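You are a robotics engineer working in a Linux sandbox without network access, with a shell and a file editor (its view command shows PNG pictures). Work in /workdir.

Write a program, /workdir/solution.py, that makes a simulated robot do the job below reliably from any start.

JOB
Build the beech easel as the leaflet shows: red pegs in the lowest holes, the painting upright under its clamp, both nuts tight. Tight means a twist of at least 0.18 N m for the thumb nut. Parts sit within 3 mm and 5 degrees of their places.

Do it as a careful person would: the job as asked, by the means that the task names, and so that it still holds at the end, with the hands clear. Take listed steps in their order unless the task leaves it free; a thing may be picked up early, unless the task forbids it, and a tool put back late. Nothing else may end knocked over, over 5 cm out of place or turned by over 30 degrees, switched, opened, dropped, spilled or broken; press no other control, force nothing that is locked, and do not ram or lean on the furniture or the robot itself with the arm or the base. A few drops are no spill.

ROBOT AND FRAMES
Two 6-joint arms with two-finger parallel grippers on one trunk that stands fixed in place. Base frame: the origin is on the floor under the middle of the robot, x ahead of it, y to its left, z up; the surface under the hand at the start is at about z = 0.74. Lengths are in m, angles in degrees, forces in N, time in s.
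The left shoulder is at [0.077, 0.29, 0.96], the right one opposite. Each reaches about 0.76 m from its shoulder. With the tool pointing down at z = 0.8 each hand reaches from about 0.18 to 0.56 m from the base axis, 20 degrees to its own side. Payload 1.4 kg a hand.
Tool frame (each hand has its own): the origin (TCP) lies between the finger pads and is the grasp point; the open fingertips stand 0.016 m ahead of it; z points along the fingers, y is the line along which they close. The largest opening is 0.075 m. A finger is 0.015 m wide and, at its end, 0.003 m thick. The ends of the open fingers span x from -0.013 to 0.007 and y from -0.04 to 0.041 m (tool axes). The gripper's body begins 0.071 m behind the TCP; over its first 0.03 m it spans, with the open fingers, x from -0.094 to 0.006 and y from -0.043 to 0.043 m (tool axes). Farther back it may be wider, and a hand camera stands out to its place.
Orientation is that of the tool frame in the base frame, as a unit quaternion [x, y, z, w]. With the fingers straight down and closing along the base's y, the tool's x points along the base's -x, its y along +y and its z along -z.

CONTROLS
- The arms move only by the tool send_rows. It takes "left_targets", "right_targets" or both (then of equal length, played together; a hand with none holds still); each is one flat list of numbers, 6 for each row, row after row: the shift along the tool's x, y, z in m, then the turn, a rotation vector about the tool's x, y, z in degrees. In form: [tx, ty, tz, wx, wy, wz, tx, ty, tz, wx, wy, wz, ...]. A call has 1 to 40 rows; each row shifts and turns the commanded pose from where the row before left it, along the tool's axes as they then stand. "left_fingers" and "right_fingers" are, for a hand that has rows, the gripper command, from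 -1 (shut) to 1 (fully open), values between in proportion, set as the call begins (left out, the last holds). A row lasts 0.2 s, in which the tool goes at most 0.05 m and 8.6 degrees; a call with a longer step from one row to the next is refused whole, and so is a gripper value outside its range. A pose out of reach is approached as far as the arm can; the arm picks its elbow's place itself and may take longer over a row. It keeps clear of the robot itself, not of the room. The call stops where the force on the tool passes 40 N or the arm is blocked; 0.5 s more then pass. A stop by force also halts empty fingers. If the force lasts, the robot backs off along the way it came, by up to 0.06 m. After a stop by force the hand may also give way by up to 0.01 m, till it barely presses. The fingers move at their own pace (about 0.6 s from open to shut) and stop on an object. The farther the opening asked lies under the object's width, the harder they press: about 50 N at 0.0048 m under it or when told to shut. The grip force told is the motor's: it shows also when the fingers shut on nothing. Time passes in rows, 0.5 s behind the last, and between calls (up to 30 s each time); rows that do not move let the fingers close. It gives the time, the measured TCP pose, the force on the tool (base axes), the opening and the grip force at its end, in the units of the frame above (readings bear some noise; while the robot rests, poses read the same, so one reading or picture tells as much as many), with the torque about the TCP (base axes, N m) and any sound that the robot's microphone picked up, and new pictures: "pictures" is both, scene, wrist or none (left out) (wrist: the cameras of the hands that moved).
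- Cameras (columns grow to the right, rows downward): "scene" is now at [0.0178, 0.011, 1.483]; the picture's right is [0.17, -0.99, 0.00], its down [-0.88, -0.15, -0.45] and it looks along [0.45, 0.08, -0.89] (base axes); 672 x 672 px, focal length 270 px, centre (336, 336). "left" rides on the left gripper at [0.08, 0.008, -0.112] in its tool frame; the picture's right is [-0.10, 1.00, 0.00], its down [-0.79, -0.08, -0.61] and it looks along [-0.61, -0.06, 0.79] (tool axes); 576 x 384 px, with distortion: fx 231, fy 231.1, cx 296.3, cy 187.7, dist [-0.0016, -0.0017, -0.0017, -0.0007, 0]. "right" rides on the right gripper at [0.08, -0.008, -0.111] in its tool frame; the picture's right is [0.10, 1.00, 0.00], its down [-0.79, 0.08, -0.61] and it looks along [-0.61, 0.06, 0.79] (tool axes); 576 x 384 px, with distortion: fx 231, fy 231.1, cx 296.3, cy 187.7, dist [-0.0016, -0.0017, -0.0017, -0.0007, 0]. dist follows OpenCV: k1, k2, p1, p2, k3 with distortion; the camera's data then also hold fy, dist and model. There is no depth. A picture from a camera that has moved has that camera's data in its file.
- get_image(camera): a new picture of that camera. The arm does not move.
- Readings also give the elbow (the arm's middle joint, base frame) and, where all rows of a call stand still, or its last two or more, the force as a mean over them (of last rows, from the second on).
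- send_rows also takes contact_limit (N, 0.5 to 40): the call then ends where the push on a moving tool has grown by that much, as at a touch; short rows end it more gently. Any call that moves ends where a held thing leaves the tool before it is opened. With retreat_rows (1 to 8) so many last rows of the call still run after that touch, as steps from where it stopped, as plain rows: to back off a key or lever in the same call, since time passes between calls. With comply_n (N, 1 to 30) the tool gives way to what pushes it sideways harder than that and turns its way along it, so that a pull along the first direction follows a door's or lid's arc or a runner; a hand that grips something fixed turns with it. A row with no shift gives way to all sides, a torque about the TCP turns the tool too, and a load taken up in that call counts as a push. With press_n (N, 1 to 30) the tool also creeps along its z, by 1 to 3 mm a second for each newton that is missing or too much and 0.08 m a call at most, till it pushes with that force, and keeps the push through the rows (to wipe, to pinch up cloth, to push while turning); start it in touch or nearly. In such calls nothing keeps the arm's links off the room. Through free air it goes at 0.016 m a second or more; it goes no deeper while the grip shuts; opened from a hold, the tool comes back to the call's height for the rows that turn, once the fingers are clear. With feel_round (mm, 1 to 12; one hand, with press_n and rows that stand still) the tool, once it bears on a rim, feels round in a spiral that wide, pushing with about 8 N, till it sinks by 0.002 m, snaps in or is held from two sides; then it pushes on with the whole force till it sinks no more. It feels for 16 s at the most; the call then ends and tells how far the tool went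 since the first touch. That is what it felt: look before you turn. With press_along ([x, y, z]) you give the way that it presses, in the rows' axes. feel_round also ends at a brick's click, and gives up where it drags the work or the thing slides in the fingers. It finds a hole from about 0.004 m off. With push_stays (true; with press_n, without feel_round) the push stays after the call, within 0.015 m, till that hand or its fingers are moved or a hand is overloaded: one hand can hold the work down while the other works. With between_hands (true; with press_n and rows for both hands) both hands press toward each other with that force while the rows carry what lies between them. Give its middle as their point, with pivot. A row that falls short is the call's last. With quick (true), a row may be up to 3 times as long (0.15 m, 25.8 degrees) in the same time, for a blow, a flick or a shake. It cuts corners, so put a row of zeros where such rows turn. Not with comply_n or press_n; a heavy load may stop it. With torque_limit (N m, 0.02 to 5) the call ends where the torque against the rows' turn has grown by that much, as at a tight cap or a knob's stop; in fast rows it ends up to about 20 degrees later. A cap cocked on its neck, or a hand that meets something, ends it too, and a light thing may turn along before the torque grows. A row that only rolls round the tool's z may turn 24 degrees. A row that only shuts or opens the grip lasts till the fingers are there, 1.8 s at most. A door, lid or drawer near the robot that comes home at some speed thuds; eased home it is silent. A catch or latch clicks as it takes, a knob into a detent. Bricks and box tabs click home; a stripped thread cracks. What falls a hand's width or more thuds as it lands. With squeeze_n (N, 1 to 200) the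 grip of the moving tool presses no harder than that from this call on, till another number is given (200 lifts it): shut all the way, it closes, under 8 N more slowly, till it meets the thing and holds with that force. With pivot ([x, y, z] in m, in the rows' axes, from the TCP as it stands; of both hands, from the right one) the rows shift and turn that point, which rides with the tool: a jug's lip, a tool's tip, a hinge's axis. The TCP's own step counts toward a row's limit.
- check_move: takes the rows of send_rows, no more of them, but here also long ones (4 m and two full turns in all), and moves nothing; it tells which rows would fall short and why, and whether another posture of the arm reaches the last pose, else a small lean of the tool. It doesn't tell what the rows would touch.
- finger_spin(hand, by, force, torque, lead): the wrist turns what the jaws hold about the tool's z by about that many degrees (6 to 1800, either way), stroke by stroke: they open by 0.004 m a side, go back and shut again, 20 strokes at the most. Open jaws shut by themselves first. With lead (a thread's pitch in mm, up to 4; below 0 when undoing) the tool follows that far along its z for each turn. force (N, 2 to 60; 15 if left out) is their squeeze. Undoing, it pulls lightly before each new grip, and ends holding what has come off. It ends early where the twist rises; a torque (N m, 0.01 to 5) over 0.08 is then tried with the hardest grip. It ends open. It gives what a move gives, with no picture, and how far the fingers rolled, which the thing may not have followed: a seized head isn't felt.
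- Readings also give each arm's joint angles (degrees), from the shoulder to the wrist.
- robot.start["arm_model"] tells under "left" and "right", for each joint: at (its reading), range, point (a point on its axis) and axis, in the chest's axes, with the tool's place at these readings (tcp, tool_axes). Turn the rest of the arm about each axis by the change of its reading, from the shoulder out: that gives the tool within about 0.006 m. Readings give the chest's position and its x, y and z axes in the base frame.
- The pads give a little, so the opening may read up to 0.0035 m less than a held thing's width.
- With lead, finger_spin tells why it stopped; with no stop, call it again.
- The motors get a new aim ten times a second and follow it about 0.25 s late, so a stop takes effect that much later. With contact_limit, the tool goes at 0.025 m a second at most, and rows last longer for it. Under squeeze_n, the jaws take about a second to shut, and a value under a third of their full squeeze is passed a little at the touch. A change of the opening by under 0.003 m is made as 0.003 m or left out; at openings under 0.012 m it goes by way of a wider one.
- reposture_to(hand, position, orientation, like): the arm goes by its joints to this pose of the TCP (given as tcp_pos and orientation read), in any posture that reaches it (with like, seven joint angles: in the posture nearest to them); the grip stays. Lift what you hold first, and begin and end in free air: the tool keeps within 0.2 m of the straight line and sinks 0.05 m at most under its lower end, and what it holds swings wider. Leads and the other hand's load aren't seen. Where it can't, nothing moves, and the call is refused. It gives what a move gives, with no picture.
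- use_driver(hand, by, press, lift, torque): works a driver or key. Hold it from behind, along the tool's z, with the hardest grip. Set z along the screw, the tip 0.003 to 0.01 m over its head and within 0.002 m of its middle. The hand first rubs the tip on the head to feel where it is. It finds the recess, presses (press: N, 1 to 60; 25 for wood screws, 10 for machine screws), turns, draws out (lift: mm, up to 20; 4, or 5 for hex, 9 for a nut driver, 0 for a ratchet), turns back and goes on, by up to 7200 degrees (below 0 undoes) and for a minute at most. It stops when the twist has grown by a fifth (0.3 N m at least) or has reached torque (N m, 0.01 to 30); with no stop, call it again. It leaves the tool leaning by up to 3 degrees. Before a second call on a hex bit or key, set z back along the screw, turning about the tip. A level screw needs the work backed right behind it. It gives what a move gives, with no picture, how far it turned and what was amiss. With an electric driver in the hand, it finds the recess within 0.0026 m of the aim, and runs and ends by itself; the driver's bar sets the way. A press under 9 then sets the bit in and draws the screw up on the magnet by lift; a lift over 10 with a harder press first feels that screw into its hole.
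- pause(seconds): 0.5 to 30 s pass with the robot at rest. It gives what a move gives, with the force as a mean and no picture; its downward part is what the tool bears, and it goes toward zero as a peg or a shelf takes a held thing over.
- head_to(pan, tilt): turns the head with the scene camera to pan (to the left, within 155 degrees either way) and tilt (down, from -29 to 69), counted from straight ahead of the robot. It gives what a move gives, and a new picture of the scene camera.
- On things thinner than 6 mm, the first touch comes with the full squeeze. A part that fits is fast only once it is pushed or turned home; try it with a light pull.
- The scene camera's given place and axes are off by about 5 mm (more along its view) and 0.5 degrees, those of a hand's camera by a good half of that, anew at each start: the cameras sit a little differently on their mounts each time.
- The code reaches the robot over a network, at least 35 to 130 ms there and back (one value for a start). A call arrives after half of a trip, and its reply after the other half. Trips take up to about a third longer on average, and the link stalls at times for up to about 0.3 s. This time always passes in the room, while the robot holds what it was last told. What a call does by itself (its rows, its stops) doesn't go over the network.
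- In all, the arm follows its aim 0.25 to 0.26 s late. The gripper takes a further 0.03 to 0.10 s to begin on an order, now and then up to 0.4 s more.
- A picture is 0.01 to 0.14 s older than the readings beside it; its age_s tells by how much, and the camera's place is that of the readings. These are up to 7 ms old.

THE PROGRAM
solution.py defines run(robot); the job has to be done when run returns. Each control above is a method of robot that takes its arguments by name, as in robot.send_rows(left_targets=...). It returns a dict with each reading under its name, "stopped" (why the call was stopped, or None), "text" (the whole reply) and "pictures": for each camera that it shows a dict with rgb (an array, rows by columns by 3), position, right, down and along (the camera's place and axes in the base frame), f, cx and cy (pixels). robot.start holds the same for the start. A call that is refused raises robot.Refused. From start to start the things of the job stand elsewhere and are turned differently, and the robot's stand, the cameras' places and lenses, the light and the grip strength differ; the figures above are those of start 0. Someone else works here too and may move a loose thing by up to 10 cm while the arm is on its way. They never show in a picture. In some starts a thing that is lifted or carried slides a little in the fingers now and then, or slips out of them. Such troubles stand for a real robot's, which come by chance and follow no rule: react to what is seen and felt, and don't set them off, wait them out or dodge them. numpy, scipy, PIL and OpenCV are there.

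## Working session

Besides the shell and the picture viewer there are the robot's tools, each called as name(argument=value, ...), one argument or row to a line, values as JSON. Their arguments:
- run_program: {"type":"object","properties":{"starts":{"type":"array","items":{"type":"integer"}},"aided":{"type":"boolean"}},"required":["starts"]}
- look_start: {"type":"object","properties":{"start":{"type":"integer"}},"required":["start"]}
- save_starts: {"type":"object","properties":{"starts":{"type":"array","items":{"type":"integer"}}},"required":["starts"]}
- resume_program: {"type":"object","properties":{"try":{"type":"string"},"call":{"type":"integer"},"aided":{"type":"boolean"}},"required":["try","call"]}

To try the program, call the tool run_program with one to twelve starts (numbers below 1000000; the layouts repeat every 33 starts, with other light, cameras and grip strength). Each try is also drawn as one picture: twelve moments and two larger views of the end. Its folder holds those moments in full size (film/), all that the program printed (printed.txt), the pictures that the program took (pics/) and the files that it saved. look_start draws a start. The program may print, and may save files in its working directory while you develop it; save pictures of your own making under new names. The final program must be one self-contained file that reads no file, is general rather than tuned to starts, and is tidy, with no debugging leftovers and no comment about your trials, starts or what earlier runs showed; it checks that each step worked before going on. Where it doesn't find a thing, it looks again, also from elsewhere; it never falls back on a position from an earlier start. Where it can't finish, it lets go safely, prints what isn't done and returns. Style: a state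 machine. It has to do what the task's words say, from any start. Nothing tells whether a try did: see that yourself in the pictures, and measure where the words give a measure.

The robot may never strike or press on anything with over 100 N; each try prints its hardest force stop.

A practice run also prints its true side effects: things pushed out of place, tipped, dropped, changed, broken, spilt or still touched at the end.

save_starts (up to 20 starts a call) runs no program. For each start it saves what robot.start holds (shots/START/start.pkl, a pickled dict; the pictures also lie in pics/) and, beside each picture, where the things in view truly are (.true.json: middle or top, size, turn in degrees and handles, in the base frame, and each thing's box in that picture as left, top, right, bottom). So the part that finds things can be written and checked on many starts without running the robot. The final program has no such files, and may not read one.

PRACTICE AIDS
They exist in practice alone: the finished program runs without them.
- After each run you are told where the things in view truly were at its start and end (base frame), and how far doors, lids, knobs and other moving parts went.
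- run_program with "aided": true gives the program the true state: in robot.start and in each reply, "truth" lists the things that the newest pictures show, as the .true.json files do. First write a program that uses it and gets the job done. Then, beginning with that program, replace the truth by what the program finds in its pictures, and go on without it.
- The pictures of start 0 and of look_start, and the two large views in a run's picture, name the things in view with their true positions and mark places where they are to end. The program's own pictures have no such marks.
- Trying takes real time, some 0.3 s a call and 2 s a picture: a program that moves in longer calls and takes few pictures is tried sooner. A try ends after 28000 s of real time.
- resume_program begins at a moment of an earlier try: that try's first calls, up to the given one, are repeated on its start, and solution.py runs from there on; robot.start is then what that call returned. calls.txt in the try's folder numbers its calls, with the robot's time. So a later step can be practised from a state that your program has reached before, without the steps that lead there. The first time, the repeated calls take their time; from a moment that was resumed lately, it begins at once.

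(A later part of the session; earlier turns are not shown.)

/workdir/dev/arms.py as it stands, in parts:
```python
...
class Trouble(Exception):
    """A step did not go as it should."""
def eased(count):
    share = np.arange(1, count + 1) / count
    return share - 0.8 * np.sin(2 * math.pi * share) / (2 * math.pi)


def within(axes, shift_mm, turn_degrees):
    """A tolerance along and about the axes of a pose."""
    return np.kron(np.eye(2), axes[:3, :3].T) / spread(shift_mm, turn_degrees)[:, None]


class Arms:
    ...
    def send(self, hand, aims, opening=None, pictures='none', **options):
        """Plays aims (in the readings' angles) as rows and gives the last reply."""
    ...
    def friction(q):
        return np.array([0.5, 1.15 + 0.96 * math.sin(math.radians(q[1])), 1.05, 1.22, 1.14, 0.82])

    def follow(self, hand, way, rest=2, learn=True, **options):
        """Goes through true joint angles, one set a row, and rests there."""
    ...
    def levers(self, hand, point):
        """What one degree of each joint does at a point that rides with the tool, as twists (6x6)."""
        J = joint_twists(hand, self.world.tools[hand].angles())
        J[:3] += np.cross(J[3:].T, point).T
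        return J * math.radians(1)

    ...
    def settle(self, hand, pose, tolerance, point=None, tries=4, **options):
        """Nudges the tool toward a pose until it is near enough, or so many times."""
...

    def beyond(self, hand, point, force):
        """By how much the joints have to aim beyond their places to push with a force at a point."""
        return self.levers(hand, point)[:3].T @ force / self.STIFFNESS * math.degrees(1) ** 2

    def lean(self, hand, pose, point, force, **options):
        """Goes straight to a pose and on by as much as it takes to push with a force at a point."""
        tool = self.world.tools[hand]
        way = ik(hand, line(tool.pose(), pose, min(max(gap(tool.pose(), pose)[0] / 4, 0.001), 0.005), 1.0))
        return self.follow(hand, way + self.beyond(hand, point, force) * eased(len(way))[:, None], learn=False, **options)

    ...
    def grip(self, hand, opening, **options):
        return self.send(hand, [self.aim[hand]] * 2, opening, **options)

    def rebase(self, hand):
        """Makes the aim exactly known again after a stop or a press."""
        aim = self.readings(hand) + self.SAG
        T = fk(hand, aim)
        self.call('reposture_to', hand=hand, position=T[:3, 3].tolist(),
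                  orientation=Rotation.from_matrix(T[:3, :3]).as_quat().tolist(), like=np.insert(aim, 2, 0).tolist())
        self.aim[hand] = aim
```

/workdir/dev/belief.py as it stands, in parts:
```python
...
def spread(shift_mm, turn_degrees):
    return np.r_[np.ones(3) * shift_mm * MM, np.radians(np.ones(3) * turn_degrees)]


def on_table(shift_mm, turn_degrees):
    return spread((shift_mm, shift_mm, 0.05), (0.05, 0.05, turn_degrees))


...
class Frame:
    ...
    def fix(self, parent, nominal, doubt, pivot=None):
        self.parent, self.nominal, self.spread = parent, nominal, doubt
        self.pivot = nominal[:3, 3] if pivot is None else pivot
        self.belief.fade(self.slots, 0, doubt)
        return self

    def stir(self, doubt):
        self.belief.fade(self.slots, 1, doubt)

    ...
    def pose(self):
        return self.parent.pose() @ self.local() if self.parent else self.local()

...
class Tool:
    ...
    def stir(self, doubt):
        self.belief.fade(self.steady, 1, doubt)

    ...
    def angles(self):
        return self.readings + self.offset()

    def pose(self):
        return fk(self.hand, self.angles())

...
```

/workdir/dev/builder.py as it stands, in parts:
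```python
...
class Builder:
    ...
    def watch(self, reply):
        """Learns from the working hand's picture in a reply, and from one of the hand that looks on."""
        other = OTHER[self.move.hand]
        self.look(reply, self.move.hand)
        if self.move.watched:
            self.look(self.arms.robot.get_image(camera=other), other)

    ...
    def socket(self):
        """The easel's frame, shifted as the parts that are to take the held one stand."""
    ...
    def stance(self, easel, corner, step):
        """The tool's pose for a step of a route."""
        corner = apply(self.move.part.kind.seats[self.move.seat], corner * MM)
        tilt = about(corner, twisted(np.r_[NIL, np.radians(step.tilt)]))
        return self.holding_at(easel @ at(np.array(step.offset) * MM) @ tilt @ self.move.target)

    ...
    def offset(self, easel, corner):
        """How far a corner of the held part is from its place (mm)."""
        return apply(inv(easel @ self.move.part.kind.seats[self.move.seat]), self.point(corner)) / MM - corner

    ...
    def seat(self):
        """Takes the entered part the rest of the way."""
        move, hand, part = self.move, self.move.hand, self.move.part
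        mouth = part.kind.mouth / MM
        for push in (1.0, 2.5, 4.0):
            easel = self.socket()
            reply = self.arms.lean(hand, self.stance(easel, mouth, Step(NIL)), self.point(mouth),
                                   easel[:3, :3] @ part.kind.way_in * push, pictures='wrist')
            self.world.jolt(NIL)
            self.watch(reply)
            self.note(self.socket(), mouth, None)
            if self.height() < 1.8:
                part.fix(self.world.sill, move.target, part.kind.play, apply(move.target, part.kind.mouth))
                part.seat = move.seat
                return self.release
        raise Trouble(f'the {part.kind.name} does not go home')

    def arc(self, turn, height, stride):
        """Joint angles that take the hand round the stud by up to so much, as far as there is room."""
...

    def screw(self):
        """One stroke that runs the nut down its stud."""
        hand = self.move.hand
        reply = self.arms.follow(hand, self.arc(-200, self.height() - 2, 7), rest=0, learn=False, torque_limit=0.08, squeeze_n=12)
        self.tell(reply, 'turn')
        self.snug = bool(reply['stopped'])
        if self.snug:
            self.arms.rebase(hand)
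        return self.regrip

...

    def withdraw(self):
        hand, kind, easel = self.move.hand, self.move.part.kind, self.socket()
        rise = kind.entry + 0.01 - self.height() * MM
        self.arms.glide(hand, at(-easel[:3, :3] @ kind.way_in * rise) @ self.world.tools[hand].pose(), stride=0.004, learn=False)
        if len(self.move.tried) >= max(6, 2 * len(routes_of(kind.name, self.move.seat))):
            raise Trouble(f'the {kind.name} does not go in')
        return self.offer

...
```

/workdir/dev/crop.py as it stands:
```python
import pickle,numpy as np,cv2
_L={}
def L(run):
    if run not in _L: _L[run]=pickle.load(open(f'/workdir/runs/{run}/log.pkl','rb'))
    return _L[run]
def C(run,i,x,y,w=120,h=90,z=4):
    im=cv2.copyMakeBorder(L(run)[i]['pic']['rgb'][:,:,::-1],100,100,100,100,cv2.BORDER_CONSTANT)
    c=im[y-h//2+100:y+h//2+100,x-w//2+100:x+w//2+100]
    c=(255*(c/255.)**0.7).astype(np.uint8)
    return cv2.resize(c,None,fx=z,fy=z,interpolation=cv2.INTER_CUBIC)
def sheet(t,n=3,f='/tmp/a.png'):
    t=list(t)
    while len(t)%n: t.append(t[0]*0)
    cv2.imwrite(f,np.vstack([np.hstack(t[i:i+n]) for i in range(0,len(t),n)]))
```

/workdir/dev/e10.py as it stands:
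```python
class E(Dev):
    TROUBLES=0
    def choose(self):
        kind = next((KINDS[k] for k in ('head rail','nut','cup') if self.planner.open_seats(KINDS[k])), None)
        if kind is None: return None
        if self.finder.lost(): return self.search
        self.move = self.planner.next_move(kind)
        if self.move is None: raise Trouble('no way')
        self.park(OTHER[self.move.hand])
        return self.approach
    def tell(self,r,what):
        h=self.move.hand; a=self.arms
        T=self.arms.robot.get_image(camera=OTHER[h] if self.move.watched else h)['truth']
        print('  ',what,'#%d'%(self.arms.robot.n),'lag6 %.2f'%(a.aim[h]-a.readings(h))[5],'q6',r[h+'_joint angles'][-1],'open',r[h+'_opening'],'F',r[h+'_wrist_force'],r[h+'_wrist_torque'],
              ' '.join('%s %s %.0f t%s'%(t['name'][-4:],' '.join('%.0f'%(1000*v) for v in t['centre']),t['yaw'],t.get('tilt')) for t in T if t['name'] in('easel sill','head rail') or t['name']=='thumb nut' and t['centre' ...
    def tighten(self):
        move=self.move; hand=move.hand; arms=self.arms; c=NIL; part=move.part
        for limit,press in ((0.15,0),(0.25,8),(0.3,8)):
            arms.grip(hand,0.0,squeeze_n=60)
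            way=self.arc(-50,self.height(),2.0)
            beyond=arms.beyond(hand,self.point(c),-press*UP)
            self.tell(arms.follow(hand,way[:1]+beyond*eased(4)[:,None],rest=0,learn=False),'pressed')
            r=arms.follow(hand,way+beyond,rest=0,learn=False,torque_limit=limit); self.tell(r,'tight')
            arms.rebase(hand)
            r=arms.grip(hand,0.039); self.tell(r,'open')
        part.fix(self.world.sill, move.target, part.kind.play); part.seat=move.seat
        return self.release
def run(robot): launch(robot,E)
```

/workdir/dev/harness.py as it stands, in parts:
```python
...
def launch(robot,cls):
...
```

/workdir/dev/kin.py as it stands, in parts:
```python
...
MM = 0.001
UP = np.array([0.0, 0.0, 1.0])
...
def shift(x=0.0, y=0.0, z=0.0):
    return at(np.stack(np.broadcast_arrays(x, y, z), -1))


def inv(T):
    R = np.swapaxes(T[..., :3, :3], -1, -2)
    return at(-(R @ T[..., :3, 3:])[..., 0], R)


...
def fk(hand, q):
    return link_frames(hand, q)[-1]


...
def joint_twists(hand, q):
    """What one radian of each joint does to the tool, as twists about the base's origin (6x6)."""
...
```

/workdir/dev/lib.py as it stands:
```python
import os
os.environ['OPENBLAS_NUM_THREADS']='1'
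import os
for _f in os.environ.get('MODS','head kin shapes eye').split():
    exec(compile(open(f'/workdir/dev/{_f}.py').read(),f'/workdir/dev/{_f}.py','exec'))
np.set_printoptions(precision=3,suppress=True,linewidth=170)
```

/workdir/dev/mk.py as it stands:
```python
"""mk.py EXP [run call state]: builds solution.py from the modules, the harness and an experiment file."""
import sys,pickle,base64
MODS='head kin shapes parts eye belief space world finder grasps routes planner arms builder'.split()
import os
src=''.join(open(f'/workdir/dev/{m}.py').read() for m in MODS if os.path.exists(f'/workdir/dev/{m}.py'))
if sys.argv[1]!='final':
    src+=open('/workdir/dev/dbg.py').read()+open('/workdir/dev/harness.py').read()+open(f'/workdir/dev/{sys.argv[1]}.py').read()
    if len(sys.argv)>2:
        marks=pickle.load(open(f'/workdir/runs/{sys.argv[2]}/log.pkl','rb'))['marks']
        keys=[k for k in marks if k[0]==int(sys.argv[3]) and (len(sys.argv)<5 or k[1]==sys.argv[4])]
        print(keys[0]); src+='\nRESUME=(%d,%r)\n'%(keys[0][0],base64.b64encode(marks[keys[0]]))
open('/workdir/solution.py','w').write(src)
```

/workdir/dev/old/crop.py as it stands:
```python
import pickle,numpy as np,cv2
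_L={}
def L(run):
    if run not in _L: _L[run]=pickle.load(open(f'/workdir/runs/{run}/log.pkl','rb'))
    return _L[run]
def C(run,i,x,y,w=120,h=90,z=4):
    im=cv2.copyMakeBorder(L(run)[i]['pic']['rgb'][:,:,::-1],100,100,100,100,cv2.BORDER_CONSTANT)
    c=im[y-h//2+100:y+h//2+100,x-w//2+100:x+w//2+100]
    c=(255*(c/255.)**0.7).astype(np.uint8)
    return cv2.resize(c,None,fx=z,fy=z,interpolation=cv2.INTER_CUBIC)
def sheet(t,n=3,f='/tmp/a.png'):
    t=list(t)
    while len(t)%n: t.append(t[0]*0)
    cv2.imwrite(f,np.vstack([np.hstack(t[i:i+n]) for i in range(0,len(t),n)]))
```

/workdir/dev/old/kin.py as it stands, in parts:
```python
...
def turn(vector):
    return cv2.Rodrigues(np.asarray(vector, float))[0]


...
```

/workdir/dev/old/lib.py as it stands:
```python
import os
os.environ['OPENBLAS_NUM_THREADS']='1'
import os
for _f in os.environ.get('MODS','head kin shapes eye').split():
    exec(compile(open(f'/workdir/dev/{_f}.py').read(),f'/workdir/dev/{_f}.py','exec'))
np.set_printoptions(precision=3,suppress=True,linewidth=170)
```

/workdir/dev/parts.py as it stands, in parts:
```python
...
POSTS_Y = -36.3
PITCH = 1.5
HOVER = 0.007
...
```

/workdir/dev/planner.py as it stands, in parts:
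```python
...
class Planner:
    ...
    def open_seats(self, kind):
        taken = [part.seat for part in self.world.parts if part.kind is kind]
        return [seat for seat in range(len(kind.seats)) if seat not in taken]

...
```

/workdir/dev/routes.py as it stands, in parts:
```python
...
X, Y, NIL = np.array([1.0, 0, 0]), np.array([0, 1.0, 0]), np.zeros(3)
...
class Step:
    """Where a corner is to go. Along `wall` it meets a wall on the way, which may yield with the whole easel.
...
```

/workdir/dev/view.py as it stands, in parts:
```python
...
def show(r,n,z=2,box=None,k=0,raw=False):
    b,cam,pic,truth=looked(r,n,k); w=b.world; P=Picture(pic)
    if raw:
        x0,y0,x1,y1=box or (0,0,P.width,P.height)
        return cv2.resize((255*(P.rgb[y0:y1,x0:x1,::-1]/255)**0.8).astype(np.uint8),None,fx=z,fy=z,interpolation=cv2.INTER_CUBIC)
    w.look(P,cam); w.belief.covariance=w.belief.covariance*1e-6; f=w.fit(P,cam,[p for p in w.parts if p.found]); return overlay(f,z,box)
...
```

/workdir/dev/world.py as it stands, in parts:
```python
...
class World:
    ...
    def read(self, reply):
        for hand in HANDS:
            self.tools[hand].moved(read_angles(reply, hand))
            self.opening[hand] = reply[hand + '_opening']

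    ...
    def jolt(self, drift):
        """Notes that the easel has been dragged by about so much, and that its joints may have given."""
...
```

```bash
cd /workdir; awk '/insert nut/{f=1} f' runs/036_start0/printed.txt | grep -v -E "look#|eye2#|settle|screw|regrip" | cut -c1-200 | head -100
```

```text
#336 899s insert nut left seat 1
   #340 r0 0 0 12.2 / 0 0 0  at 0.2 -0.4 12.5 / 0.9 0 1.2  F 1 1 -1
   #343 r0 0 0 12.2 / 0 0 0  at -0 0.3 12.7 / 1.3 0.3 0.6  F -0 -1 -0
   #344 r0 0 0 4 / 0 0 0  at -1.8 -1.9 6.2 / 2.3 0.1 0.7  F 0 1 1
   #346 r0 SEEN h=6.3  at -0.8 -0.1 6.3 / 2.1 0.3 0.1  F 0 0 -1
   turn #348 lag6 -2.50 q6 -78.3 open 0.027 F [-3.2, -0.8, 0.2] [0.08, -0.07, 0.04] sill 306 170 754 92 t0 rail 343 169 974 90 t0  nut 343 224 995 -45 t1
   grip h=5.3 #354 lag6 0.26 q6 77.4 open 0.027 F [0.3, -0.2, -0.5] [0.02, -0.01, -0.02] sill 306 170 754 92 t0 rail 342 170 974 91 t0  nut 340 226 995 -45 t0
   turn #356 lag6 -1.54 q6 -79.5 open 0.027 F [-2.4, -0.7, 1.1] [0.03, -0.05, 0.1] sill 306 170 754 92 t0 rail 341 170 974 91 t0  nut 340 225 995 164 t0
   grip h=4.7 #364 lag6 -0.37 q6 84.9 open 0.0269 F [1.0, -1.3, 0.8] [0.01, 0.0, 0.02] sill 306 170 754 92 t0 rail 341 170 974 92 t0  nut 339 226 995 164 t0
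   turn #366 lag6 -2.01 q6 -78.8 open 0.0269 F [-2.6, -0.3, 0.3] [0.03, -0.06, 0.08] sill 306 170 754 92 t0 rail 342 171 974 91 t0  nut 340 227 994 7 t0
   grip h=4.3 #372 lag6 0.31 q6 84.6 open 0.0268 F [-1.6, -0.5, -1.0] [0.0, -0.02, 0.0] sill 306 170 754 92 t0 rail 342 170 974 91 t0  nut 340 226 994 6 t0
   turn #374 lag6 -1.74 q6 -79.2 open 0.0268 F [-3.0, -0.3, 0.4] [0.05, -0.07, 0.06] sill 306 170 754 92 t0 rail 342 170 974 91 t0  nut 340 226 994 -152 t0
   grip h=3.9 #381 lag6 0.07 q6 84.5 open 0.027 F [1.1, -0.8, 1.4] [0.02, 0.02, 0.01] sill 306 170 754 92 t0 rail 342 170 974 91 t0  nut 340 226 994 -152 t0
   turn #383 lag6 -2.44 q6 -78.4 open 0.027 F [-3.3, -0.4, -1.0] [0.05, -0.04, 0.08] sill 306 170 754 92 t0 rail 342 169 974 91 t0  nut 340 225 993 51 t0
   grip h=3.5 #390 lag6 0.06 q6 84.0 open 0.027 F [0.7, 0.5, 0.1] [-0.01, -0.03, -0.01] sill 306 170 754 92 t0 rail 342 170 974 91 t0  nut 340 226 993 50 t0
   turn #392 lag6 -2.35 q6 -79.1 open 0.027 F [-3.6, -0.3, -0.2] [0.02, -0.05, 0.06] sill 306 170 754 92 t0 rail 342 170 974 91 t0  nut 340 225 993 -107 t0
   grip h=3.0 #399 lag6 0.02 q6 83.1 open 0.027 F [0.4, -1.0, 0.7] [-0.02, 0.0, 0.02] sill 306 170 754 92 t0 rail 342 170 974 91 t0  nut 340 226 993 -108 t0
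   turn #401 lag6 -2.30 q6 -79.9 open 0.027 F [-3.3, -0.4, 0.7] [0.09, -0.05, 0.09] sill 306 170 754 92 t0 rail 342 170 974 91 t0  nut 340 226 992 95 t0
   grip h=2.6 #408 lag6 0.05 q6 82.6 open 0.027 F [-0.2, 0.0, 0.5] [-0.01, -0.01, 0.0] sill 306 170 754 92 t0 rail 342 170 974 91 t0  nut 340 226 992 94 t0
   turn #410 lag6 -2.18 q6 -80.7 open 0.027 F [-3.7, 0.5, 1.1] [0.01, -0.07, 0.09] sill 306 170 754 92 t0 rail 342 170 974 91 t0  nut 340 226 992 -63 t0
   grip h=2.2 #416 lag6 0.56 q6 81.9 open 0.027 F [0.1, 0.7, -0.1] [0.06, 0.0, 0.02] sill 306 170 754 92 t0 rail 342 170 974 91 t0  nut 340 226 992 -64 t0
   turn #418 lag6 -2.27 q6 -81.4 open 0.027 F [-2.9, -0.4, 0.3] [0.03, -0.01, 0.06] sill 306 170 754 92 t0 rail 342 171 974 92 t0  nut 340 226 992 139 t0
   grip h=1.7 #425 lag6 0.09 q6 81.1 open 0.0272 F [1.0, 0.5, 0.4] [0.0, -0.04, 0.05] sill 306 170 754 92 t0 rail 342 171 974 91 t0  nut 340 226 992 138 t0
   turn #427 lag6 -2.24 q6 -82.0 open 0.0272 F [-2.7, -0.2, 0.1] [0.03, -0.02, 0.03] sill 306 170 754 92 t0 rail 341 171 974 92 t0  nut 339 226 991 -19 t0
   grip h=1.3 #434 lag6 0.08 q6 80.9 open 0.027 F [0.4, 0.2, 0.2] [0.0, 0.0, -0.01] sill 306 170 754 92 t0 rail 342 171 974 92 t0  nut 339 226 991 -20 t0
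   turn #436 lag6 -2.25 q6 -82.3 open 0.027 F [-3.5, -1.0, -0.6] [0.03, -0.03, 0.04] sill 306 170 754 92 t0 rail 342 170 974 92 t0  nut 339 225 991 -178 t0
   grip h=0.9 #443 lag6 0.10 q6 80.4 open 0.027 F [0.3, 0.0, -0.1] [-0.02, 0.01, 0.01] sill 306 170 754 92 t0 rail 342 171 974 91 t0  nut 340 226 991 -178 t0
   turn #445 lag6 -2.27 q6 -82.8 open 0.027 F [-3.1, -0.1, -0.2] [0.05, -0.04, 0.06] sill 306 170 754 92 t0 rail 342 170 974 92 t0  nut 339 226 990 24 t0
   grip h=0.4 #452 lag6 -0.15 q6 80.8 open 0.0272 F [0.4, -0.3, -0.3] [-0.04, -0.03, 0.02] sill 306 170 754 92 t0 rail 342 171 974 91 t0  nut 340 226 990 24 t0
   turn #454 lag6 -2.26 q6 -82.4 open 0.0272 F [-2.7, 0.5, 0.3] [0.0, -0.01, 0.01] sill 306 170 754 92 t0 rail 342 170 974 92 t0  nut 339 226 990 -134 t0
   grip h=0.0 #461 lag6 0.10 q6 87.1 open 0.027 F [-0.9, 0.5, 0.3] [0.01, -0.03, 0.02] sill 306 170 754 92 t0 rail 342 170 974 91 t0  nut 341 226 990 -135 t0
   turn #463 lag6 -1.94 q6 -83.7 open 0.0272 F [-3.6, -1.7, 0.8] [-0.01, -0.06, 0.16] sill 288 187 754 66 t0 rail 319 174 974 66 t1  nut 341 225 990 66 t1
   grip h=6.0 #471 lag6 0.42 q6 77.4 open 0.0 F [0.2, -0.1, 0.0] [0.01, -0.02, -0.01] sill 288 187 754 66 t0 rail 321 172 974 67 t0  nut 343 224 989 67 t0
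Trouble: the nut is not on its stud.
```

```bash
cd /workdir; python3 - <<'EOF'
p='/workdir/dev/builder.py'; s=open(p).read()
a=s.index('    def screw(self):'); b=s.index('    def withdraw(self):')
s=s[:a]+'''    def turn(self, angle, stride, press, torque):
        """Turns the held nut, pressing on it so that the easel stays put, until the twist grows by so much."""
        hand, way = self.move.hand, self.arc(-angle, self.height(), stride)
        beyond = np.array([self.arms.beyond(hand, q, -press * UP) for q in way])
        way = np.vstack([way[0] + beyond[0] * eased(3)[:, None], (way + beyond)[1:]])
        reply = self.arms.follow(hand, way, rest=0, learn=False, torque_limit=torque)
        self.tell(reply, 'turn')
        if reply['stopped']:
            self.arms.rebase(hand)
        return reply

    def screw(self):
        """One stroke that runs the nut down its stud."""
        self.snug = self.turn(200, 7.5, 2 if self.height() > 1.3 else 10, 0.1)['stopped']
        return self.regrip

    def regrip(self):
        """Lets go of the nut, turns the hand back and takes the nut again."""
        move, hand, part = self.move, self.move.hand, self.move.part
        height = float(np.clip(self.height(), 0, 6))
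        part.fix(self.world.sill, shift(z=height * MM) @ move.target, spread((1.5, 1.5, 0.8), (0.5, 0.5, 0)))
        part.seat = move.seat
        self.world.jolt(NIL)
        self.arms.grip(hand, move.grasp.width + 0.013)
        self.watch(self.arms.follow(hand, self.arc(200, height, 7.5), pictures='wrist'))
        height = float(np.clip(self.height(), 0, 6))
        seated = self.socket() @ shift(z=height * MM) @ move.target
        self.arms.settle(hand, seated @ move.grasp.poses, within(seated, 1.2, 1.5), tries=2)
        self.tell(self.arms.grip(hand, 0.0, squeeze_n=12 if height > 1.3 else 60), 'grip h=%.1f' % height)
        part.fix(self.world.tools[hand], inv(self.world.tools[hand].pose()) @ seated, spread((1, 0.3, 0.7), (0.5, 0.5, 0)))
        part.seat = None
        if self.world.opening[hand] < move.grasp.width - 0.004:
            raise Trouble('the nut is not on its stud')
        self.repeats += 1
        return self.tighten if self.snug and height < 1.5 or self.repeats > 18 else self.screw

'''+s[b:]
s=s.replace("        reply = self.arms.lean(hand, self.stance(easel, mouth, Step(NIL)), self.point(mouth),","        reply = self.arms.lean(hand, self.stance(easel, mouth, Step(NIL)), self.point(mouth),")
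open(p,'w').write(s)
p='/workdir/dev/arms.py'; s=open(p).read()
s=s.replace('''    def beyond(self, hand, point, force):
        """By how much the joints have to aim beyond their places to push with a force at a point."""
        return self.levers(hand, point)[:3].T @ force / self.STIFFNESS * math.degrees(1) ** 2
''','''    def beyond(self, hand, q, force, point=None):
        """By how much the joints have to aim beyond their places to push with a force at a point or the TCP."""
        point = fk(hand, q)[:3, 3] if point is None else point
        return np.degrees(np.r_[force, np.cross(point, force)] @ joint_twists(hand, q) / self.STIFFNESS)
''')
s=s.replace("way + self.beyond(hand, point, force) * eased","way + self.beyond(hand, tool.angles(), force, point) * eased")
open(p,'w').write(s)
p='/workdir/dev/parts.py'; s=open(p).read()
s=s.replace("PITCH = 1.5","PITCH = 1.0")
open(p,'w').write(s)
p='/workdir/dev/e10.py'; s=open(p).read()
a=s.index('    def tighten(self):')
s=s[:a]+'''    def tighten(self):
        move=self.move; hand=move.hand; arms=self.arms; c=NIL; part=move.part
        first=len(self.planner.open_seats(part.kind))==2
        for press,limit in ((12,0.2),(12,0.3)) if first else ((12,None),(20,None)):
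            arms.grip(hand,0.0,squeeze_n=60)
            if limit: self.turn(40,1.5,press,limit)
            else:
                way=self.arc(-24,self.height(),1.0); beyond=arms.beyond(hand,way[0],-press*UP)
                self.tell(arms.follow(hand,way[:1]+beyond*eased(4)[:,None],rest=0,learn=False),'pressed')
                for i in range(1,len(way),3):
                    aim=way[i:i+3]+beyond-self.world.tools[hand].offset(); sense=np.sign(way[-1]-way[0])*(np.abs(way[-1]-way[0])>0.3)
                    self.tell(arms.send(hand,aim+arms.SAG+sense*arms.friction(way[0])),'step')
                arms.rebase(hand)
            r=arms.grip(hand,0.039,pictures='wrist'); self.tell(r,'open')
        part.fix(self.world.sill, move.target, part.kind.play); part.seat=move.seat
        self.world.jolt(NIL); self.world.sill.stir(on_table(8,8)); self.watch(r)
        return self.release
def run(robot): launch(robot,E)
'''
s=s.replace("TROUBLES=0","TROUBLES=0; MAXTIME=2000")
open(p,'w').write(s)
EOF
python3 dev/mk.py e10 031_start0 290 choose
```

```text
(290, 'choose')
```

resume_program(
  try="031_start0",
  call=290,
  aided=true,
)

```text
start 0: the program ran to its end; ended at 1185 s after 176 calls; force stops 0; side effects: none; picture: runs/037_start0/film.png
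truly, at the start (base frame, m): easel sill middle [0.465, -0.088, 0.754], turned 79.0 degrees; easel foot middle [0.364, 0.382, 0.754], turned -140.0 degrees; easel foot middle [0.373, -0.097, 0.754], turned -171.0 degrees; dipper rail middle [0.264, -0.058, 0.754], turned -69.0 degrees; dipper cup middle [0.3, -0.282, 0.757], turned -91.0 degrees; easel upright middle [0.495, 0.245, 0.752], turned -91.0 degrees; ledge peg middle [0.3, 0.157, 0.748], turned -100.0 degrees; easel upright middle [0.496, 0.285, 0.752], turned -90.0 degrees; ledge peg middle [0.343, 0.198, 0.748], turned -107.0 degrees; easel ledge middle [0.613, -0.152, 0.751], turned 174.0 degrees; small canvas painting middle [0.595, 0.383, 0.79], turned -51.0 degrees; canvas clamp middle [0.425, -0.281, 0.751], turned -1.0 degrees; head rail middle [0.471, 0.126, 0.746], turned 130.0 degrees; thumb nut middle [0.552, -0.073, 0.749], turned -55.0 degrees; thumb nut middle [0.545, -0.253, 0.749], turned -137.0 degrees
truly, at the end (base frame, m): easel sill middle [0.309, 0.333, 0.754], turned -61.0 degrees; easel foot middle [0.235, 0.356, 0.754], turned -61.0 degrees; easel foot middle [0.29, 0.258, 0.754], turned -61.0 degrees; dipper rail middle [0.189, 0.267, 0.756], turned -61.0 degrees; dipper cup middle [0.3, -0.282, 0.757], turned -91.0 degrees; easel upright middle [0.305, 0.266, 0.869], turned 119.0 degrees; ledge peg middle [0.395, 0.021, 0.748], turned -140.0 degrees; easel upright middle [0.247, 0.362, 0.869], turned 119.0 degrees; ledge peg middle [0.319, 0.021, 0.748], turned 120.0 degrees; easel ledge middle [0.613, -0.152, 0.751], turned 174.0 degrees; small canvas painting middle [0.595, 0.383, 0.79], turned -51.0 degrees; canvas clamp middle [0.425, -0.281, 0.751], turned -1.0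 degrees; head rail middle [0.275, 0.312, 0.974], turned -58.0 degrees; thumb nut middle [0.305, 0.265, 0.99], turned -75.0 degrees; thumb nut middle [0.545, -0.253, 0.749], turned -137.0 degrees
0.   0.6  1.1  0.  -0.1  0.3]
   grip h=0.6 #433 lag6 0.08 q6 85.5 open 0.027 F [0.5, 0.3, -0.4] [0.01, -0.02, -0.01] sill 306 170 754 91 t0 rail 342 171 974 91 t0  nut 341 226 991 179 t0
#433 1106s screw nut left seat 1
   turn #435 lag6 -2.54 q6 -82.1 open 0.027 F [-2.4, -0.4, 9.9] [0.04, -0.12, 0.06] sill 306 170 754 91 t0 rail 343 171 974 91 t0  nut 343 226 990 17 t0
#435 1114s regrip nut left seat 1
  look#437 nut:0.77 err [-0.2 -1.9  0.1] sill [ 5. -1.  0.]
  eye2#438 nut:0.36 err [-0.3 -2.   0. ] sill [5. 0. 0.]
  settle 1.7 1.1 [-0.5  0.8  0.4  0.1 -0.2  0. ]
   grip h=0.3 #441 lag6 0.04 q6 85.4 open 0.0264 F [0.7, -0.6, -0.3] [-0.02, 0.03, 0.03] sill 306 170 754 91 t0 rail 342 171 974 92 t0  nut 341 226 990 16 t0
#441 1124s screw nut left seat 1
   turn #443 lag6 -1.29 q6 -83.4 open 0.0264 F [-3.1, -0.4, 10.8] [0.16, -0.09, 0.01] sill 306 170 754 91 t0 rail 343 171 974 91 t0  nut 342 226 990 -146 t0
#443 1132s regrip nut left seat 1
  look#445 nut:0.73 err [-0.4 -1.7 -0.2] sill [ 5. -0.  0.]
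  eye2#446 nut:0.38 err [-0.4 -2.  -0.4] sill [ 5. -0.  0.]
  settle 2.4 0.7 [-0.   0.6  0.1 -0.  -0.3 -0.2]
   grip h=0.0 #449 lag6 -0.20 q6 85.7 open 0.0265 F [0.7, -0.8, -0.7] [-0.02, -0.01, 0.02] sill 306 170 754 91 t0 rail 343 170 974 91 t0  nut 341 226 990 -146 t0
#449 1143s screw nut left seat 1
   turn #451 lag6 -5.00 q6 -79.3 open 0.0265 F [-2.4, -1.1, 10.2] [0.09, -0.2, 0.54] sill 293 182 754 74 t0 rail 327 174 974 72 t0  nut 344 227 989 57 t0
#451 1150s regrip nut left seat 1
  look#453 nut:0.74 err [-0.3 -0.3  0.6] sill [6. 0. 0.]
  eye2#454 nut:0.42 err [0.1 0.2 0.4] sill [ 7. -1.  0.]
  settle 10.7 2.0 1.5 [-0.4  1.   1.   0.2  0.   0. ]
   grip h=0.0 #458 lag6 0.01 q6 68.4 open 0.0264 F [1.5, -0.4, 0.8] [-0.05, -0.01, -0.03] sill 293 182 754 74 t0 rail 330 172 974 76 t0  nut 343 226 989 60 t0
#458 1164s screw nut left seat 1
   turn #460 lag6 -4.86 q6 -81.0 open 0.0263 F [-3.5, 0.0, 11.8] [0.24, -0.03, 0.39] sill 309 332 754 -61 t0 rail 297 289 981 -61 t8  nut 325 239 989 -78 t8
#460 1170s regrip nut left seat 1
  look#462 sill:0.00 foot:0.00 upri:0.05 head:0.01 nut:0.00 err [122.8 -21.8  -0.2] sill [  -9. -152.    0.]
  eye2#463 upri:0.01 head:0.05 nut:0.06 err [122.7 -21.6  -0.2] sill [ -12. -152.    0.]
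  settle 5.0 0.8 [-0.   0.7 -0.2 -0.1  0.1 -0.1]
   grip h=0.0 #466 lag6 0.08 q6 84.9 open 0.0 F [0.9, 1.2, 0.4] [-0.03, -0.02, 0.01] sill 309 333 754 -61 t0 rail 275 312 974 -58 t0  nut 305 265 990 -75 t0
Trouble: the nut is not on its stud.
```

```bash
cd /workdir; awk '/insert nut/{f=1} f' runs/037_start0/printed.txt | grep -v -E "look#|eye2#|settle|screw|regrip|grip h=[2-6]" | cut -c1-200 | head -120
```

```text
#336 897s insert nut left seat 1
   #339 r0 0 0 12.2 / 0 0 0  at 0 -0.2 12 / 1.2 0 -0.4  F 0 1 -1
   #342 r0 0 0 12.2 / 0 0 0  at 0.3 -0.4 12.1 / 1.3 0 -0.6  F 1 2 -1
   #343 r0 0 0 4 / 0 0 0  at -1.7 -2.1 6 / 2.3 0 -0.6  F 0 0 2
   #345 r0 SEEN h=6.1  at -0.6 -0.3 6.1 / 2.1 0.3 -0.7  F 1 -0 -0
   turn #347 lag6 -2.63 q6 -74.5 open 0.0267 F [-3.1, -0.4, 0.1] [0.02, -0.05, 0.06] sill 306 170 754 91 t0 rail 344 169 974 89 t0  nut 344 225 995 -27 t1
   turn #355 lag6 -2.83 q6 -82.3 open 0.0272 F [-3.8, -0.2, 0.9] [0.03, -0.09, 0.05] sill 306 170 754 91 t0 rail 342 170 974 91 t0  nut 342 225 995 178 t0
   turn #363 lag6 -2.47 q6 -82.4 open 0.027 F [-2.7, 0.6, 1.5] [0.04, -0.04, 0.08] sill 306 170 754 91 t0 rail 342 170 974 91 t0  nut 341 226 994 16 t0
   turn #371 lag6 -2.95 q6 -81.9 open 0.027 F [-3.5, -1.0, 1.0] [0.04, -0.07, 0.04] sill 306 170 754 91 t0 rail 342 170 974 91 t0  nut 341 225 994 -139 t0
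   turn #379 lag6 -2.81 q6 -74.8 open 0.0269 F [-3.7, 0.1, -0.2] [0.07, -0.07, 0.03] sill 306 170 754 91 t0 rail 342 171 974 91 t0  nut 342 226 993 66 t0
   turn #387 lag6 -1.54 q6 -76.4 open 0.027 F [-3.3, -0.8, -0.4] [0.1, -0.06, 0.06] sill 306 170 754 91 t0 rail 342 171 974 91 t0  nut 341 227 993 -89 t0
   turn #395 lag6 -2.62 q6 -82.6 open 0.027 F [-2.8, -0.1, 0.4] [0.08, -0.05, 0.08] sill 306 170 754 91 t0 rail 343 171 974 91 t0  nut 342 227 992 109 t0
   turn #403 lag6 -2.73 q6 -82.1 open 0.027 F [-2.4, -0.2, 1.9] [0.07, -0.02, 0.08] sill 306 170 754 91 t0 rail 342 171 974 91 t0  nut 341 226 992 -53 t0
   grip h=1.9 #409 lag6 -0.01 q6 85.2 open 0.0269 F [-0.8, 0.2, 0.6] [0.01, -0.01, 0.0] sill 306 170 754 91 t0 rail 342 171 974 91 t0  nut 342 226 992 -54 t0
   turn #411 lag6 -2.60 q6 -82.3 open 0.0269 F [-3.3, 0.0, 0.7] [0.06, -0.07, 0.04] sill 306 170 754 91 t0 rail 342 171 974 91 t0  nut 341 226 992 144 t0
   grip h=1.4 #417 lag6 -0.22 q6 85.8 open 0.0268 F [0.1, 0.3, 0.3] [0.0, -0.01, 0.03] sill 306 170 754 91 t0 rail 342 171 974 91 t0  nut 342 226 992 144 t0
   turn #419 lag6 -2.79 q6 -81.6 open 0.0268 F [-2.8, -0.2, 1.4] [0.01, -0.02, 0.04] sill 306 170 754 91 t0 rail 342 171 974 91 t0  nut 341 226 991 -18 t0
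   grip h=1.1 #425 lag6 -0.25 q6 85.8 open 0.0268 F [0.6, -0.5, 0.0] [-0.01, 0.02, 0.0] sill 306 170 754 91 t0 rail 342 171 974 92 t0  nut 341 226 991 -19 t0
   turn #427 lag6 -1.40 q6 -82.8 open 0.0267 F [-2.4, -0.7, 10.1] [0.1, -0.12, 0.03] sill 306 170 754 91 t0 rail 343 171 974 91 t0  nut 343 226 991 179 t0
   grip h=0.6 #433 lag6 0.08 q6 85.5 open 0.027 F [0.5, 0.3, -0.4] [0.01, -0.02, -0.01] sill 306 170 754 91 t0 rail 342 171 974 91 t0  nut 341 226 991 179 t0
   turn #435 lag6 -2.54 q6 -82.1 open 0.027 F [-2.4, -0.4, 9.9] [0.04, -0.12, 0.06] sill 306 170 754 91 t0 rail 343 171 974 91 t0  nut 343 226 990 17 t0
   grip h=0.3 #441 lag6 0.04 q6 85.4 open 0.0264 F [0.7, -0.6, -0.3] [-0.02, 0.03, 0.03] sill 306 170 754 91 t0 rail 342 171 974 92 t0  nut 341 226 990 16 t0
   turn #443 lag6 -1.29 q6 -83.4 open 0.0264 F [-3.1, -0.4, 10.8] [0.16, -0.09, 0.01] sill 306 170 754 91 t0 rail 343 171 974 91 t0  nut 342 226 990 -146 t0
   grip h=0.0 #449 lag6 -0.20 q6 85.7 open 0.0265 F [0.7, -0.8, -0.7] [-0.02, -0.01, 0.02] sill 306 170 754 91 t0 rail 343 170 974 91 t0  nut 341 226 990 -146 t0
   turn #451 lag6 -5.00 q6 -79.3 open 0.0265 F [-2.4, -1.1, 10.2] [0.09, -0.2, 0.54] sill 293 182 754 74 t0 rail 327 174 974 72 t0  nut 344 227 989 57 t0
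   grip h=0.0 #458 lag6 0.01 q6 68.4 open 0.0264 F [1.5, -0.4, 0.8] [-0.05, -0.01, -0.03] sill 293 182 754 74 t0 rail 330 172 974 76 t0  nut 343 226 989 60 t0
   turn #460 lag6 -4.86 q6 -81.0 open 0.0263 F [-3.5, 0.0, 11.8] [0.24, -0.03, 0.39] sill 309 332 754 -61 t0 rail 297 289 981 -61 t8  nut 325 239 989 -78 t8
   grip h=0.0 #466 lag6 0.08 q6 84.9 open 0.0 F [0.9, 1.2, 0.4] [-0.03, -0.02, 0.01] sill 309 333 754 -61 t0 rail 275 312 974 -58 t0  nut 305 265 990 -75 t0
Trouble: the nut is not on its stud.
```

```bash
cd /workdir; python3 - <<'EOF'
import pickle,numpy as np
L=pickle.load(open('/workdir/runs/037_start0/log.pkl','rb'))['log']
for n,name,kw,r in L:
    if 337<=n<=347 and 'left_joint angles' in r: print(n,name,len(kw.get('left_targets',[]))//6,r['left_joint angles'],r['left_tcp_pos'],r['left_wrist_force'])
EOF
cd dev; python3 view.py 037_start0 340 341 344 345
```

```text
337 send_rows 6 [17.5, 3.2, 0.0, 93.0, 77.8, 107.1, 61.5] [0.3394, 0.2242, 1.0115] [0.4, 0.6, 0.5]
338 send_rows 5 [17.5, 3.2, 0.0, 93.0, 77.8, 107.5, 62.1] [0.3403, 0.2253, 1.0116] [-0.6, -0.3, -0.9]
339 send_rows 5 [17.5, 3.2, 0.0, 93.0, 77.8, 107.3, 62.1] [0.3401, 0.2246, 1.0115] [-0.6, 0.1, -1.1]
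342 send_rows 5 [17.5, 3.2, 0.0, 93.0, 77.8, 107.3, 61.8] [0.3401, 0.2249, 1.0116] [-1.6, 1.1, -0.9]
343 send_rows 9 [17.5, 4.5, 0.0, 92.9, 77.6, 107.0, 62.0] [0.3423, 0.223, 1.0058] [-0.2, 0.0, 1.5]
344 send_rows 2 [17.5, 4.5, 0.0, 92.9, 77.6, 107.0, 62.0] [0.3423, 0.223, 1.0058] [0.0, 0.7, -0.4]
346 send_rows 21 [9.9, 5.6, 0.0, 91.6, 80.9, 68.4, -74.5] [0.3443, 0.2281, 1.0068] [-3.1, -0.4, 0.1]
```

View /tmp/a.png

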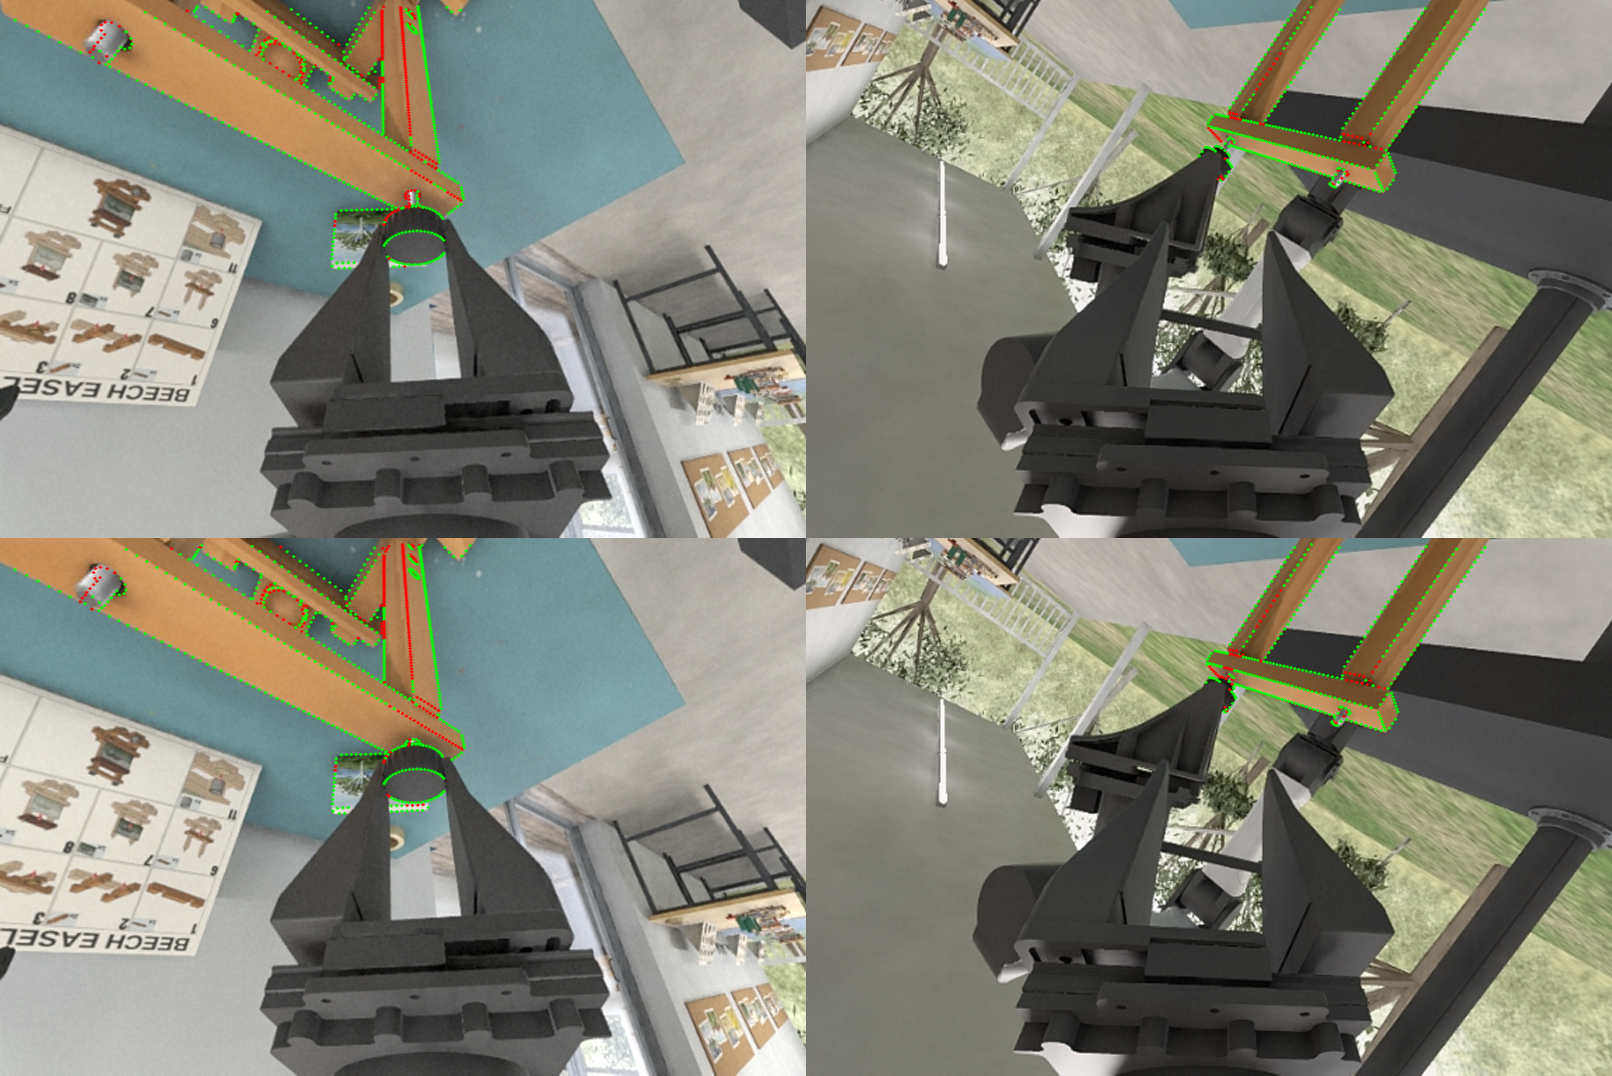

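```bash
cd /workdir/dev; grep -n -E "painting" ../runs/032_start0/printed.txt | head -20; awk '/approach painting/{f=1} f' ../runs/032_start0/printed.txt | head -60 | cut -c1-150; cat crop.py
```

```text
173:#417 1094s approach painting left seat None
176:#419 1103s take painting left seat None
179:#423 1111s lay painting left seat None
181:#425 1117s release painting left seat None
184:#427 1120s approach painting left seat 0
187:#429 1127s take painting left seat 0
190:#433 1134s offer painting left seat 0
192:#435 1146s look_on painting left seat 0
194:#436 1156s align painting left seat 0
198:#439 1162s insert painting left seat 0
205:#444 1170s slide painting left seat 0
206:#444 1170s seat painting left seat 0
211:#446 1174s release painting left seat 0
#417 1094s approach painting left seat None
  look#418 pain:0.97 err [-3.3 -4.5 -0.6] sill [5. 0. 1.]
  look#419 pain:0.86 err [-3.2 -4.5 -0.6] sill [ 5. -0.  1.]
#419 1103s take painting left seat None
  settle 1.6 0.8 [ 0.   0.1  0.6 -0.3  0.5  0. ]
  look#423 pain:0.91 err [-11.8 -13.4 -27.3] sill [ 5. -0.  1.]
#423 1111s lay painting left seat None
  look#424 pain:0.91 err [-16.2  -7.5 -26.4] sill [ 5. -0.  1.]
#425 1117s release painting left seat None
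  look#427 pain:0.87 err [-14.   -6.1  -0.6] sill [ 5. -0.  1.]
#427 1120s choose 
#427 1120s approach painting left seat 0
  look#428 pain:0.83 err [-13.6  -6.   -0.6] sill [ 5. -0.  1.]
  look#429 pain:0.68 err [-13.9  -6.   -0.6] sill [ 5. -0.  1.]
#429 1127s take painting left seat 0
  settle 1.3 0.9 [-0.2  0.2  0.8 -0.2  0.3 -0.1]
  look#433 pain:0.54 err [ 13.3  -2.  -12.6] sill [ 5. -0.  1.]
#433 1134s offer painting left seat 0
  look#435 pain:0.74 err [-17.   -0.6  -7.6] sill [ 6. -0.  1.]
#435 1146s look_on painting left seat 0
  eye2#436 pain:0.54 err [-1.5 -1.9 -2.4] sill [ 5. -0.  1.]
#436 1156s align painting left seat 0
  look#438 pain:0.51 err [-3.1 -1.3 -1. ] sill [ 6. -0.  1.]
  #439 taken
  eye2#439 pain:0.60 err [ 2.3 -1.3 -2.2] sill [ 6. -0.  0.]
#439 1162s insert painting left seat 0
   #441 r0 -0 -0 9.5 / 0 0 0  at 0.4 1 9.3 / 0.2 -0.1 -0.1  F -1 0 -1
   #442 r0 -0 -0 0 / 0 0 0  at 0.2 0.7 -1.3 / -0.1 0.1 0.2  F 0 0 -1
  look#443 pain:0.62 err [-4.2  0.2 -6.3] sill [6. 0. 0.]
  #444 taken
  eye2#444 pain:0.39 err [-5.7 -0.1 -8.2] sill [ 6. -1.  0.]
   #444 r0 SEEN h=-0.6  at -12.6 2.4 -5.8 / 0.1 5.4 1.7  F -1 -0 -1
#444 1170s slide painting left seat 0
#444 1170s seat painting left seat 0
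  look#445 pain:0.68 err [ 1.4  0.7 -6.6] sill [ 6. -0.  1.]
  #446 taken
  eye2#446 pain:0.55 err [ 4.8  0.4 -8.4] sill [ 6. -0.  1.]
   #446 r0 SEEN h=0.5  at 5.9 0.5 -0.6 / -0.2 -1.2 -0.8  F -0 0 0
#446 1174s release painting left seat 0
  look#448 pain:0.72 err [-2.  -0.1  0.7] sill [ 6. -0.  1.]
#448 1178s choose 
#450 1190s approach clamp right seat 0
  look#451 clam:0.89 cup:0.35 err [-3.8  5.9 -0.7] sill [ 6. -0.  1.]
  look#452 clam:0.86 cup:0.25 err [-3.8  5.9 -0.7] sill [ 6. -0.  1.]
#452 1197s take clamp right seat 0
  settle 2.4 2.2 2.0 1.1 [-0.4 -0.8  0.2 -0.1 -0.5  0.2]
  look#458 clam:0.75 err [-4.   5.8  0.4] sill [ 6. -0.  1.]
#458 1209s offer clamp right seat 0
  look#459 pain:0.40 clam:0.65 err [-0.2  1.9  0.6] sill [ 6. -0.  1.]
#459 1217s look_on clamp right seat 0
  eye2#460 clam:0.61 err [-1.3  0.1  1. ] sill [ 6. -1.  1.]
#460 1225s align clamp right seat 0
  look#462 clam:0.58 err [-0.   0.9 -0.4] sill [ 6. -1.  1.]
  #463 taken
  eye2#463 clam:0.67 err [-1.5  0.5  0.7] sill [ 6. -1.  1.]
#463 1229s insert clamp right seat 0
   #464 r0 -0 -0 78.7 / 0 0 0  at -0 -0.2 78.2 / 1.8 -0.7 0.2  F 1 -1 -1
   #465 r0 -0 -0 62.2 / 0 0 0  at -1.7 1 58.1 / 2.4 -0 0.2  F -2 1 -2
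  look#466 clam:0.53 err [-1.3  0.1  0.9] sill [ 5. -1.  1.]
  #467 taken
import pickle,numpy as np,cv2
_L={}
def L(run):
    if run not in _L: _L[run]=pickle.load(open(f'/workdir/runs/{run}/log.pkl','rb'))
    return _L[run]
def C(run,i,x,y,w=120,h=90,z=4):
    im=cv2.copyMakeBorder(L(run)[i]['pic']['rgb'][:,:,::-1],100,100,100,100,cv2.BORDER_CONSTANT)
    c=im[y-h//2+100:y+h//2+100,x-w//2+100:x+w//2+100]
    c=(255*(c/255.)**0.7).astype(np.uint8)
    return cv2.resize(c,None,fx=z,fy=z,interpolation=cv2.INTER_CUBIC)
def sheet(t,n=3,f='/tmp/a.png'):
    t=list(t)
    while len(t)%n: t.append(t[0]*0)
    cv2.imwrite(f,np.vstack([np.hstack(t[i:i+n]) for i in range(0,len(t),n)]))
```

```bash
cd /workdir/dev; python3 - <<'EOF'
from view import *
r='032_start0'
sheet([show(r,n,1.1) for n in (419,423,433,436,444,448)],3)
EOF
```

```text
(no output)
```

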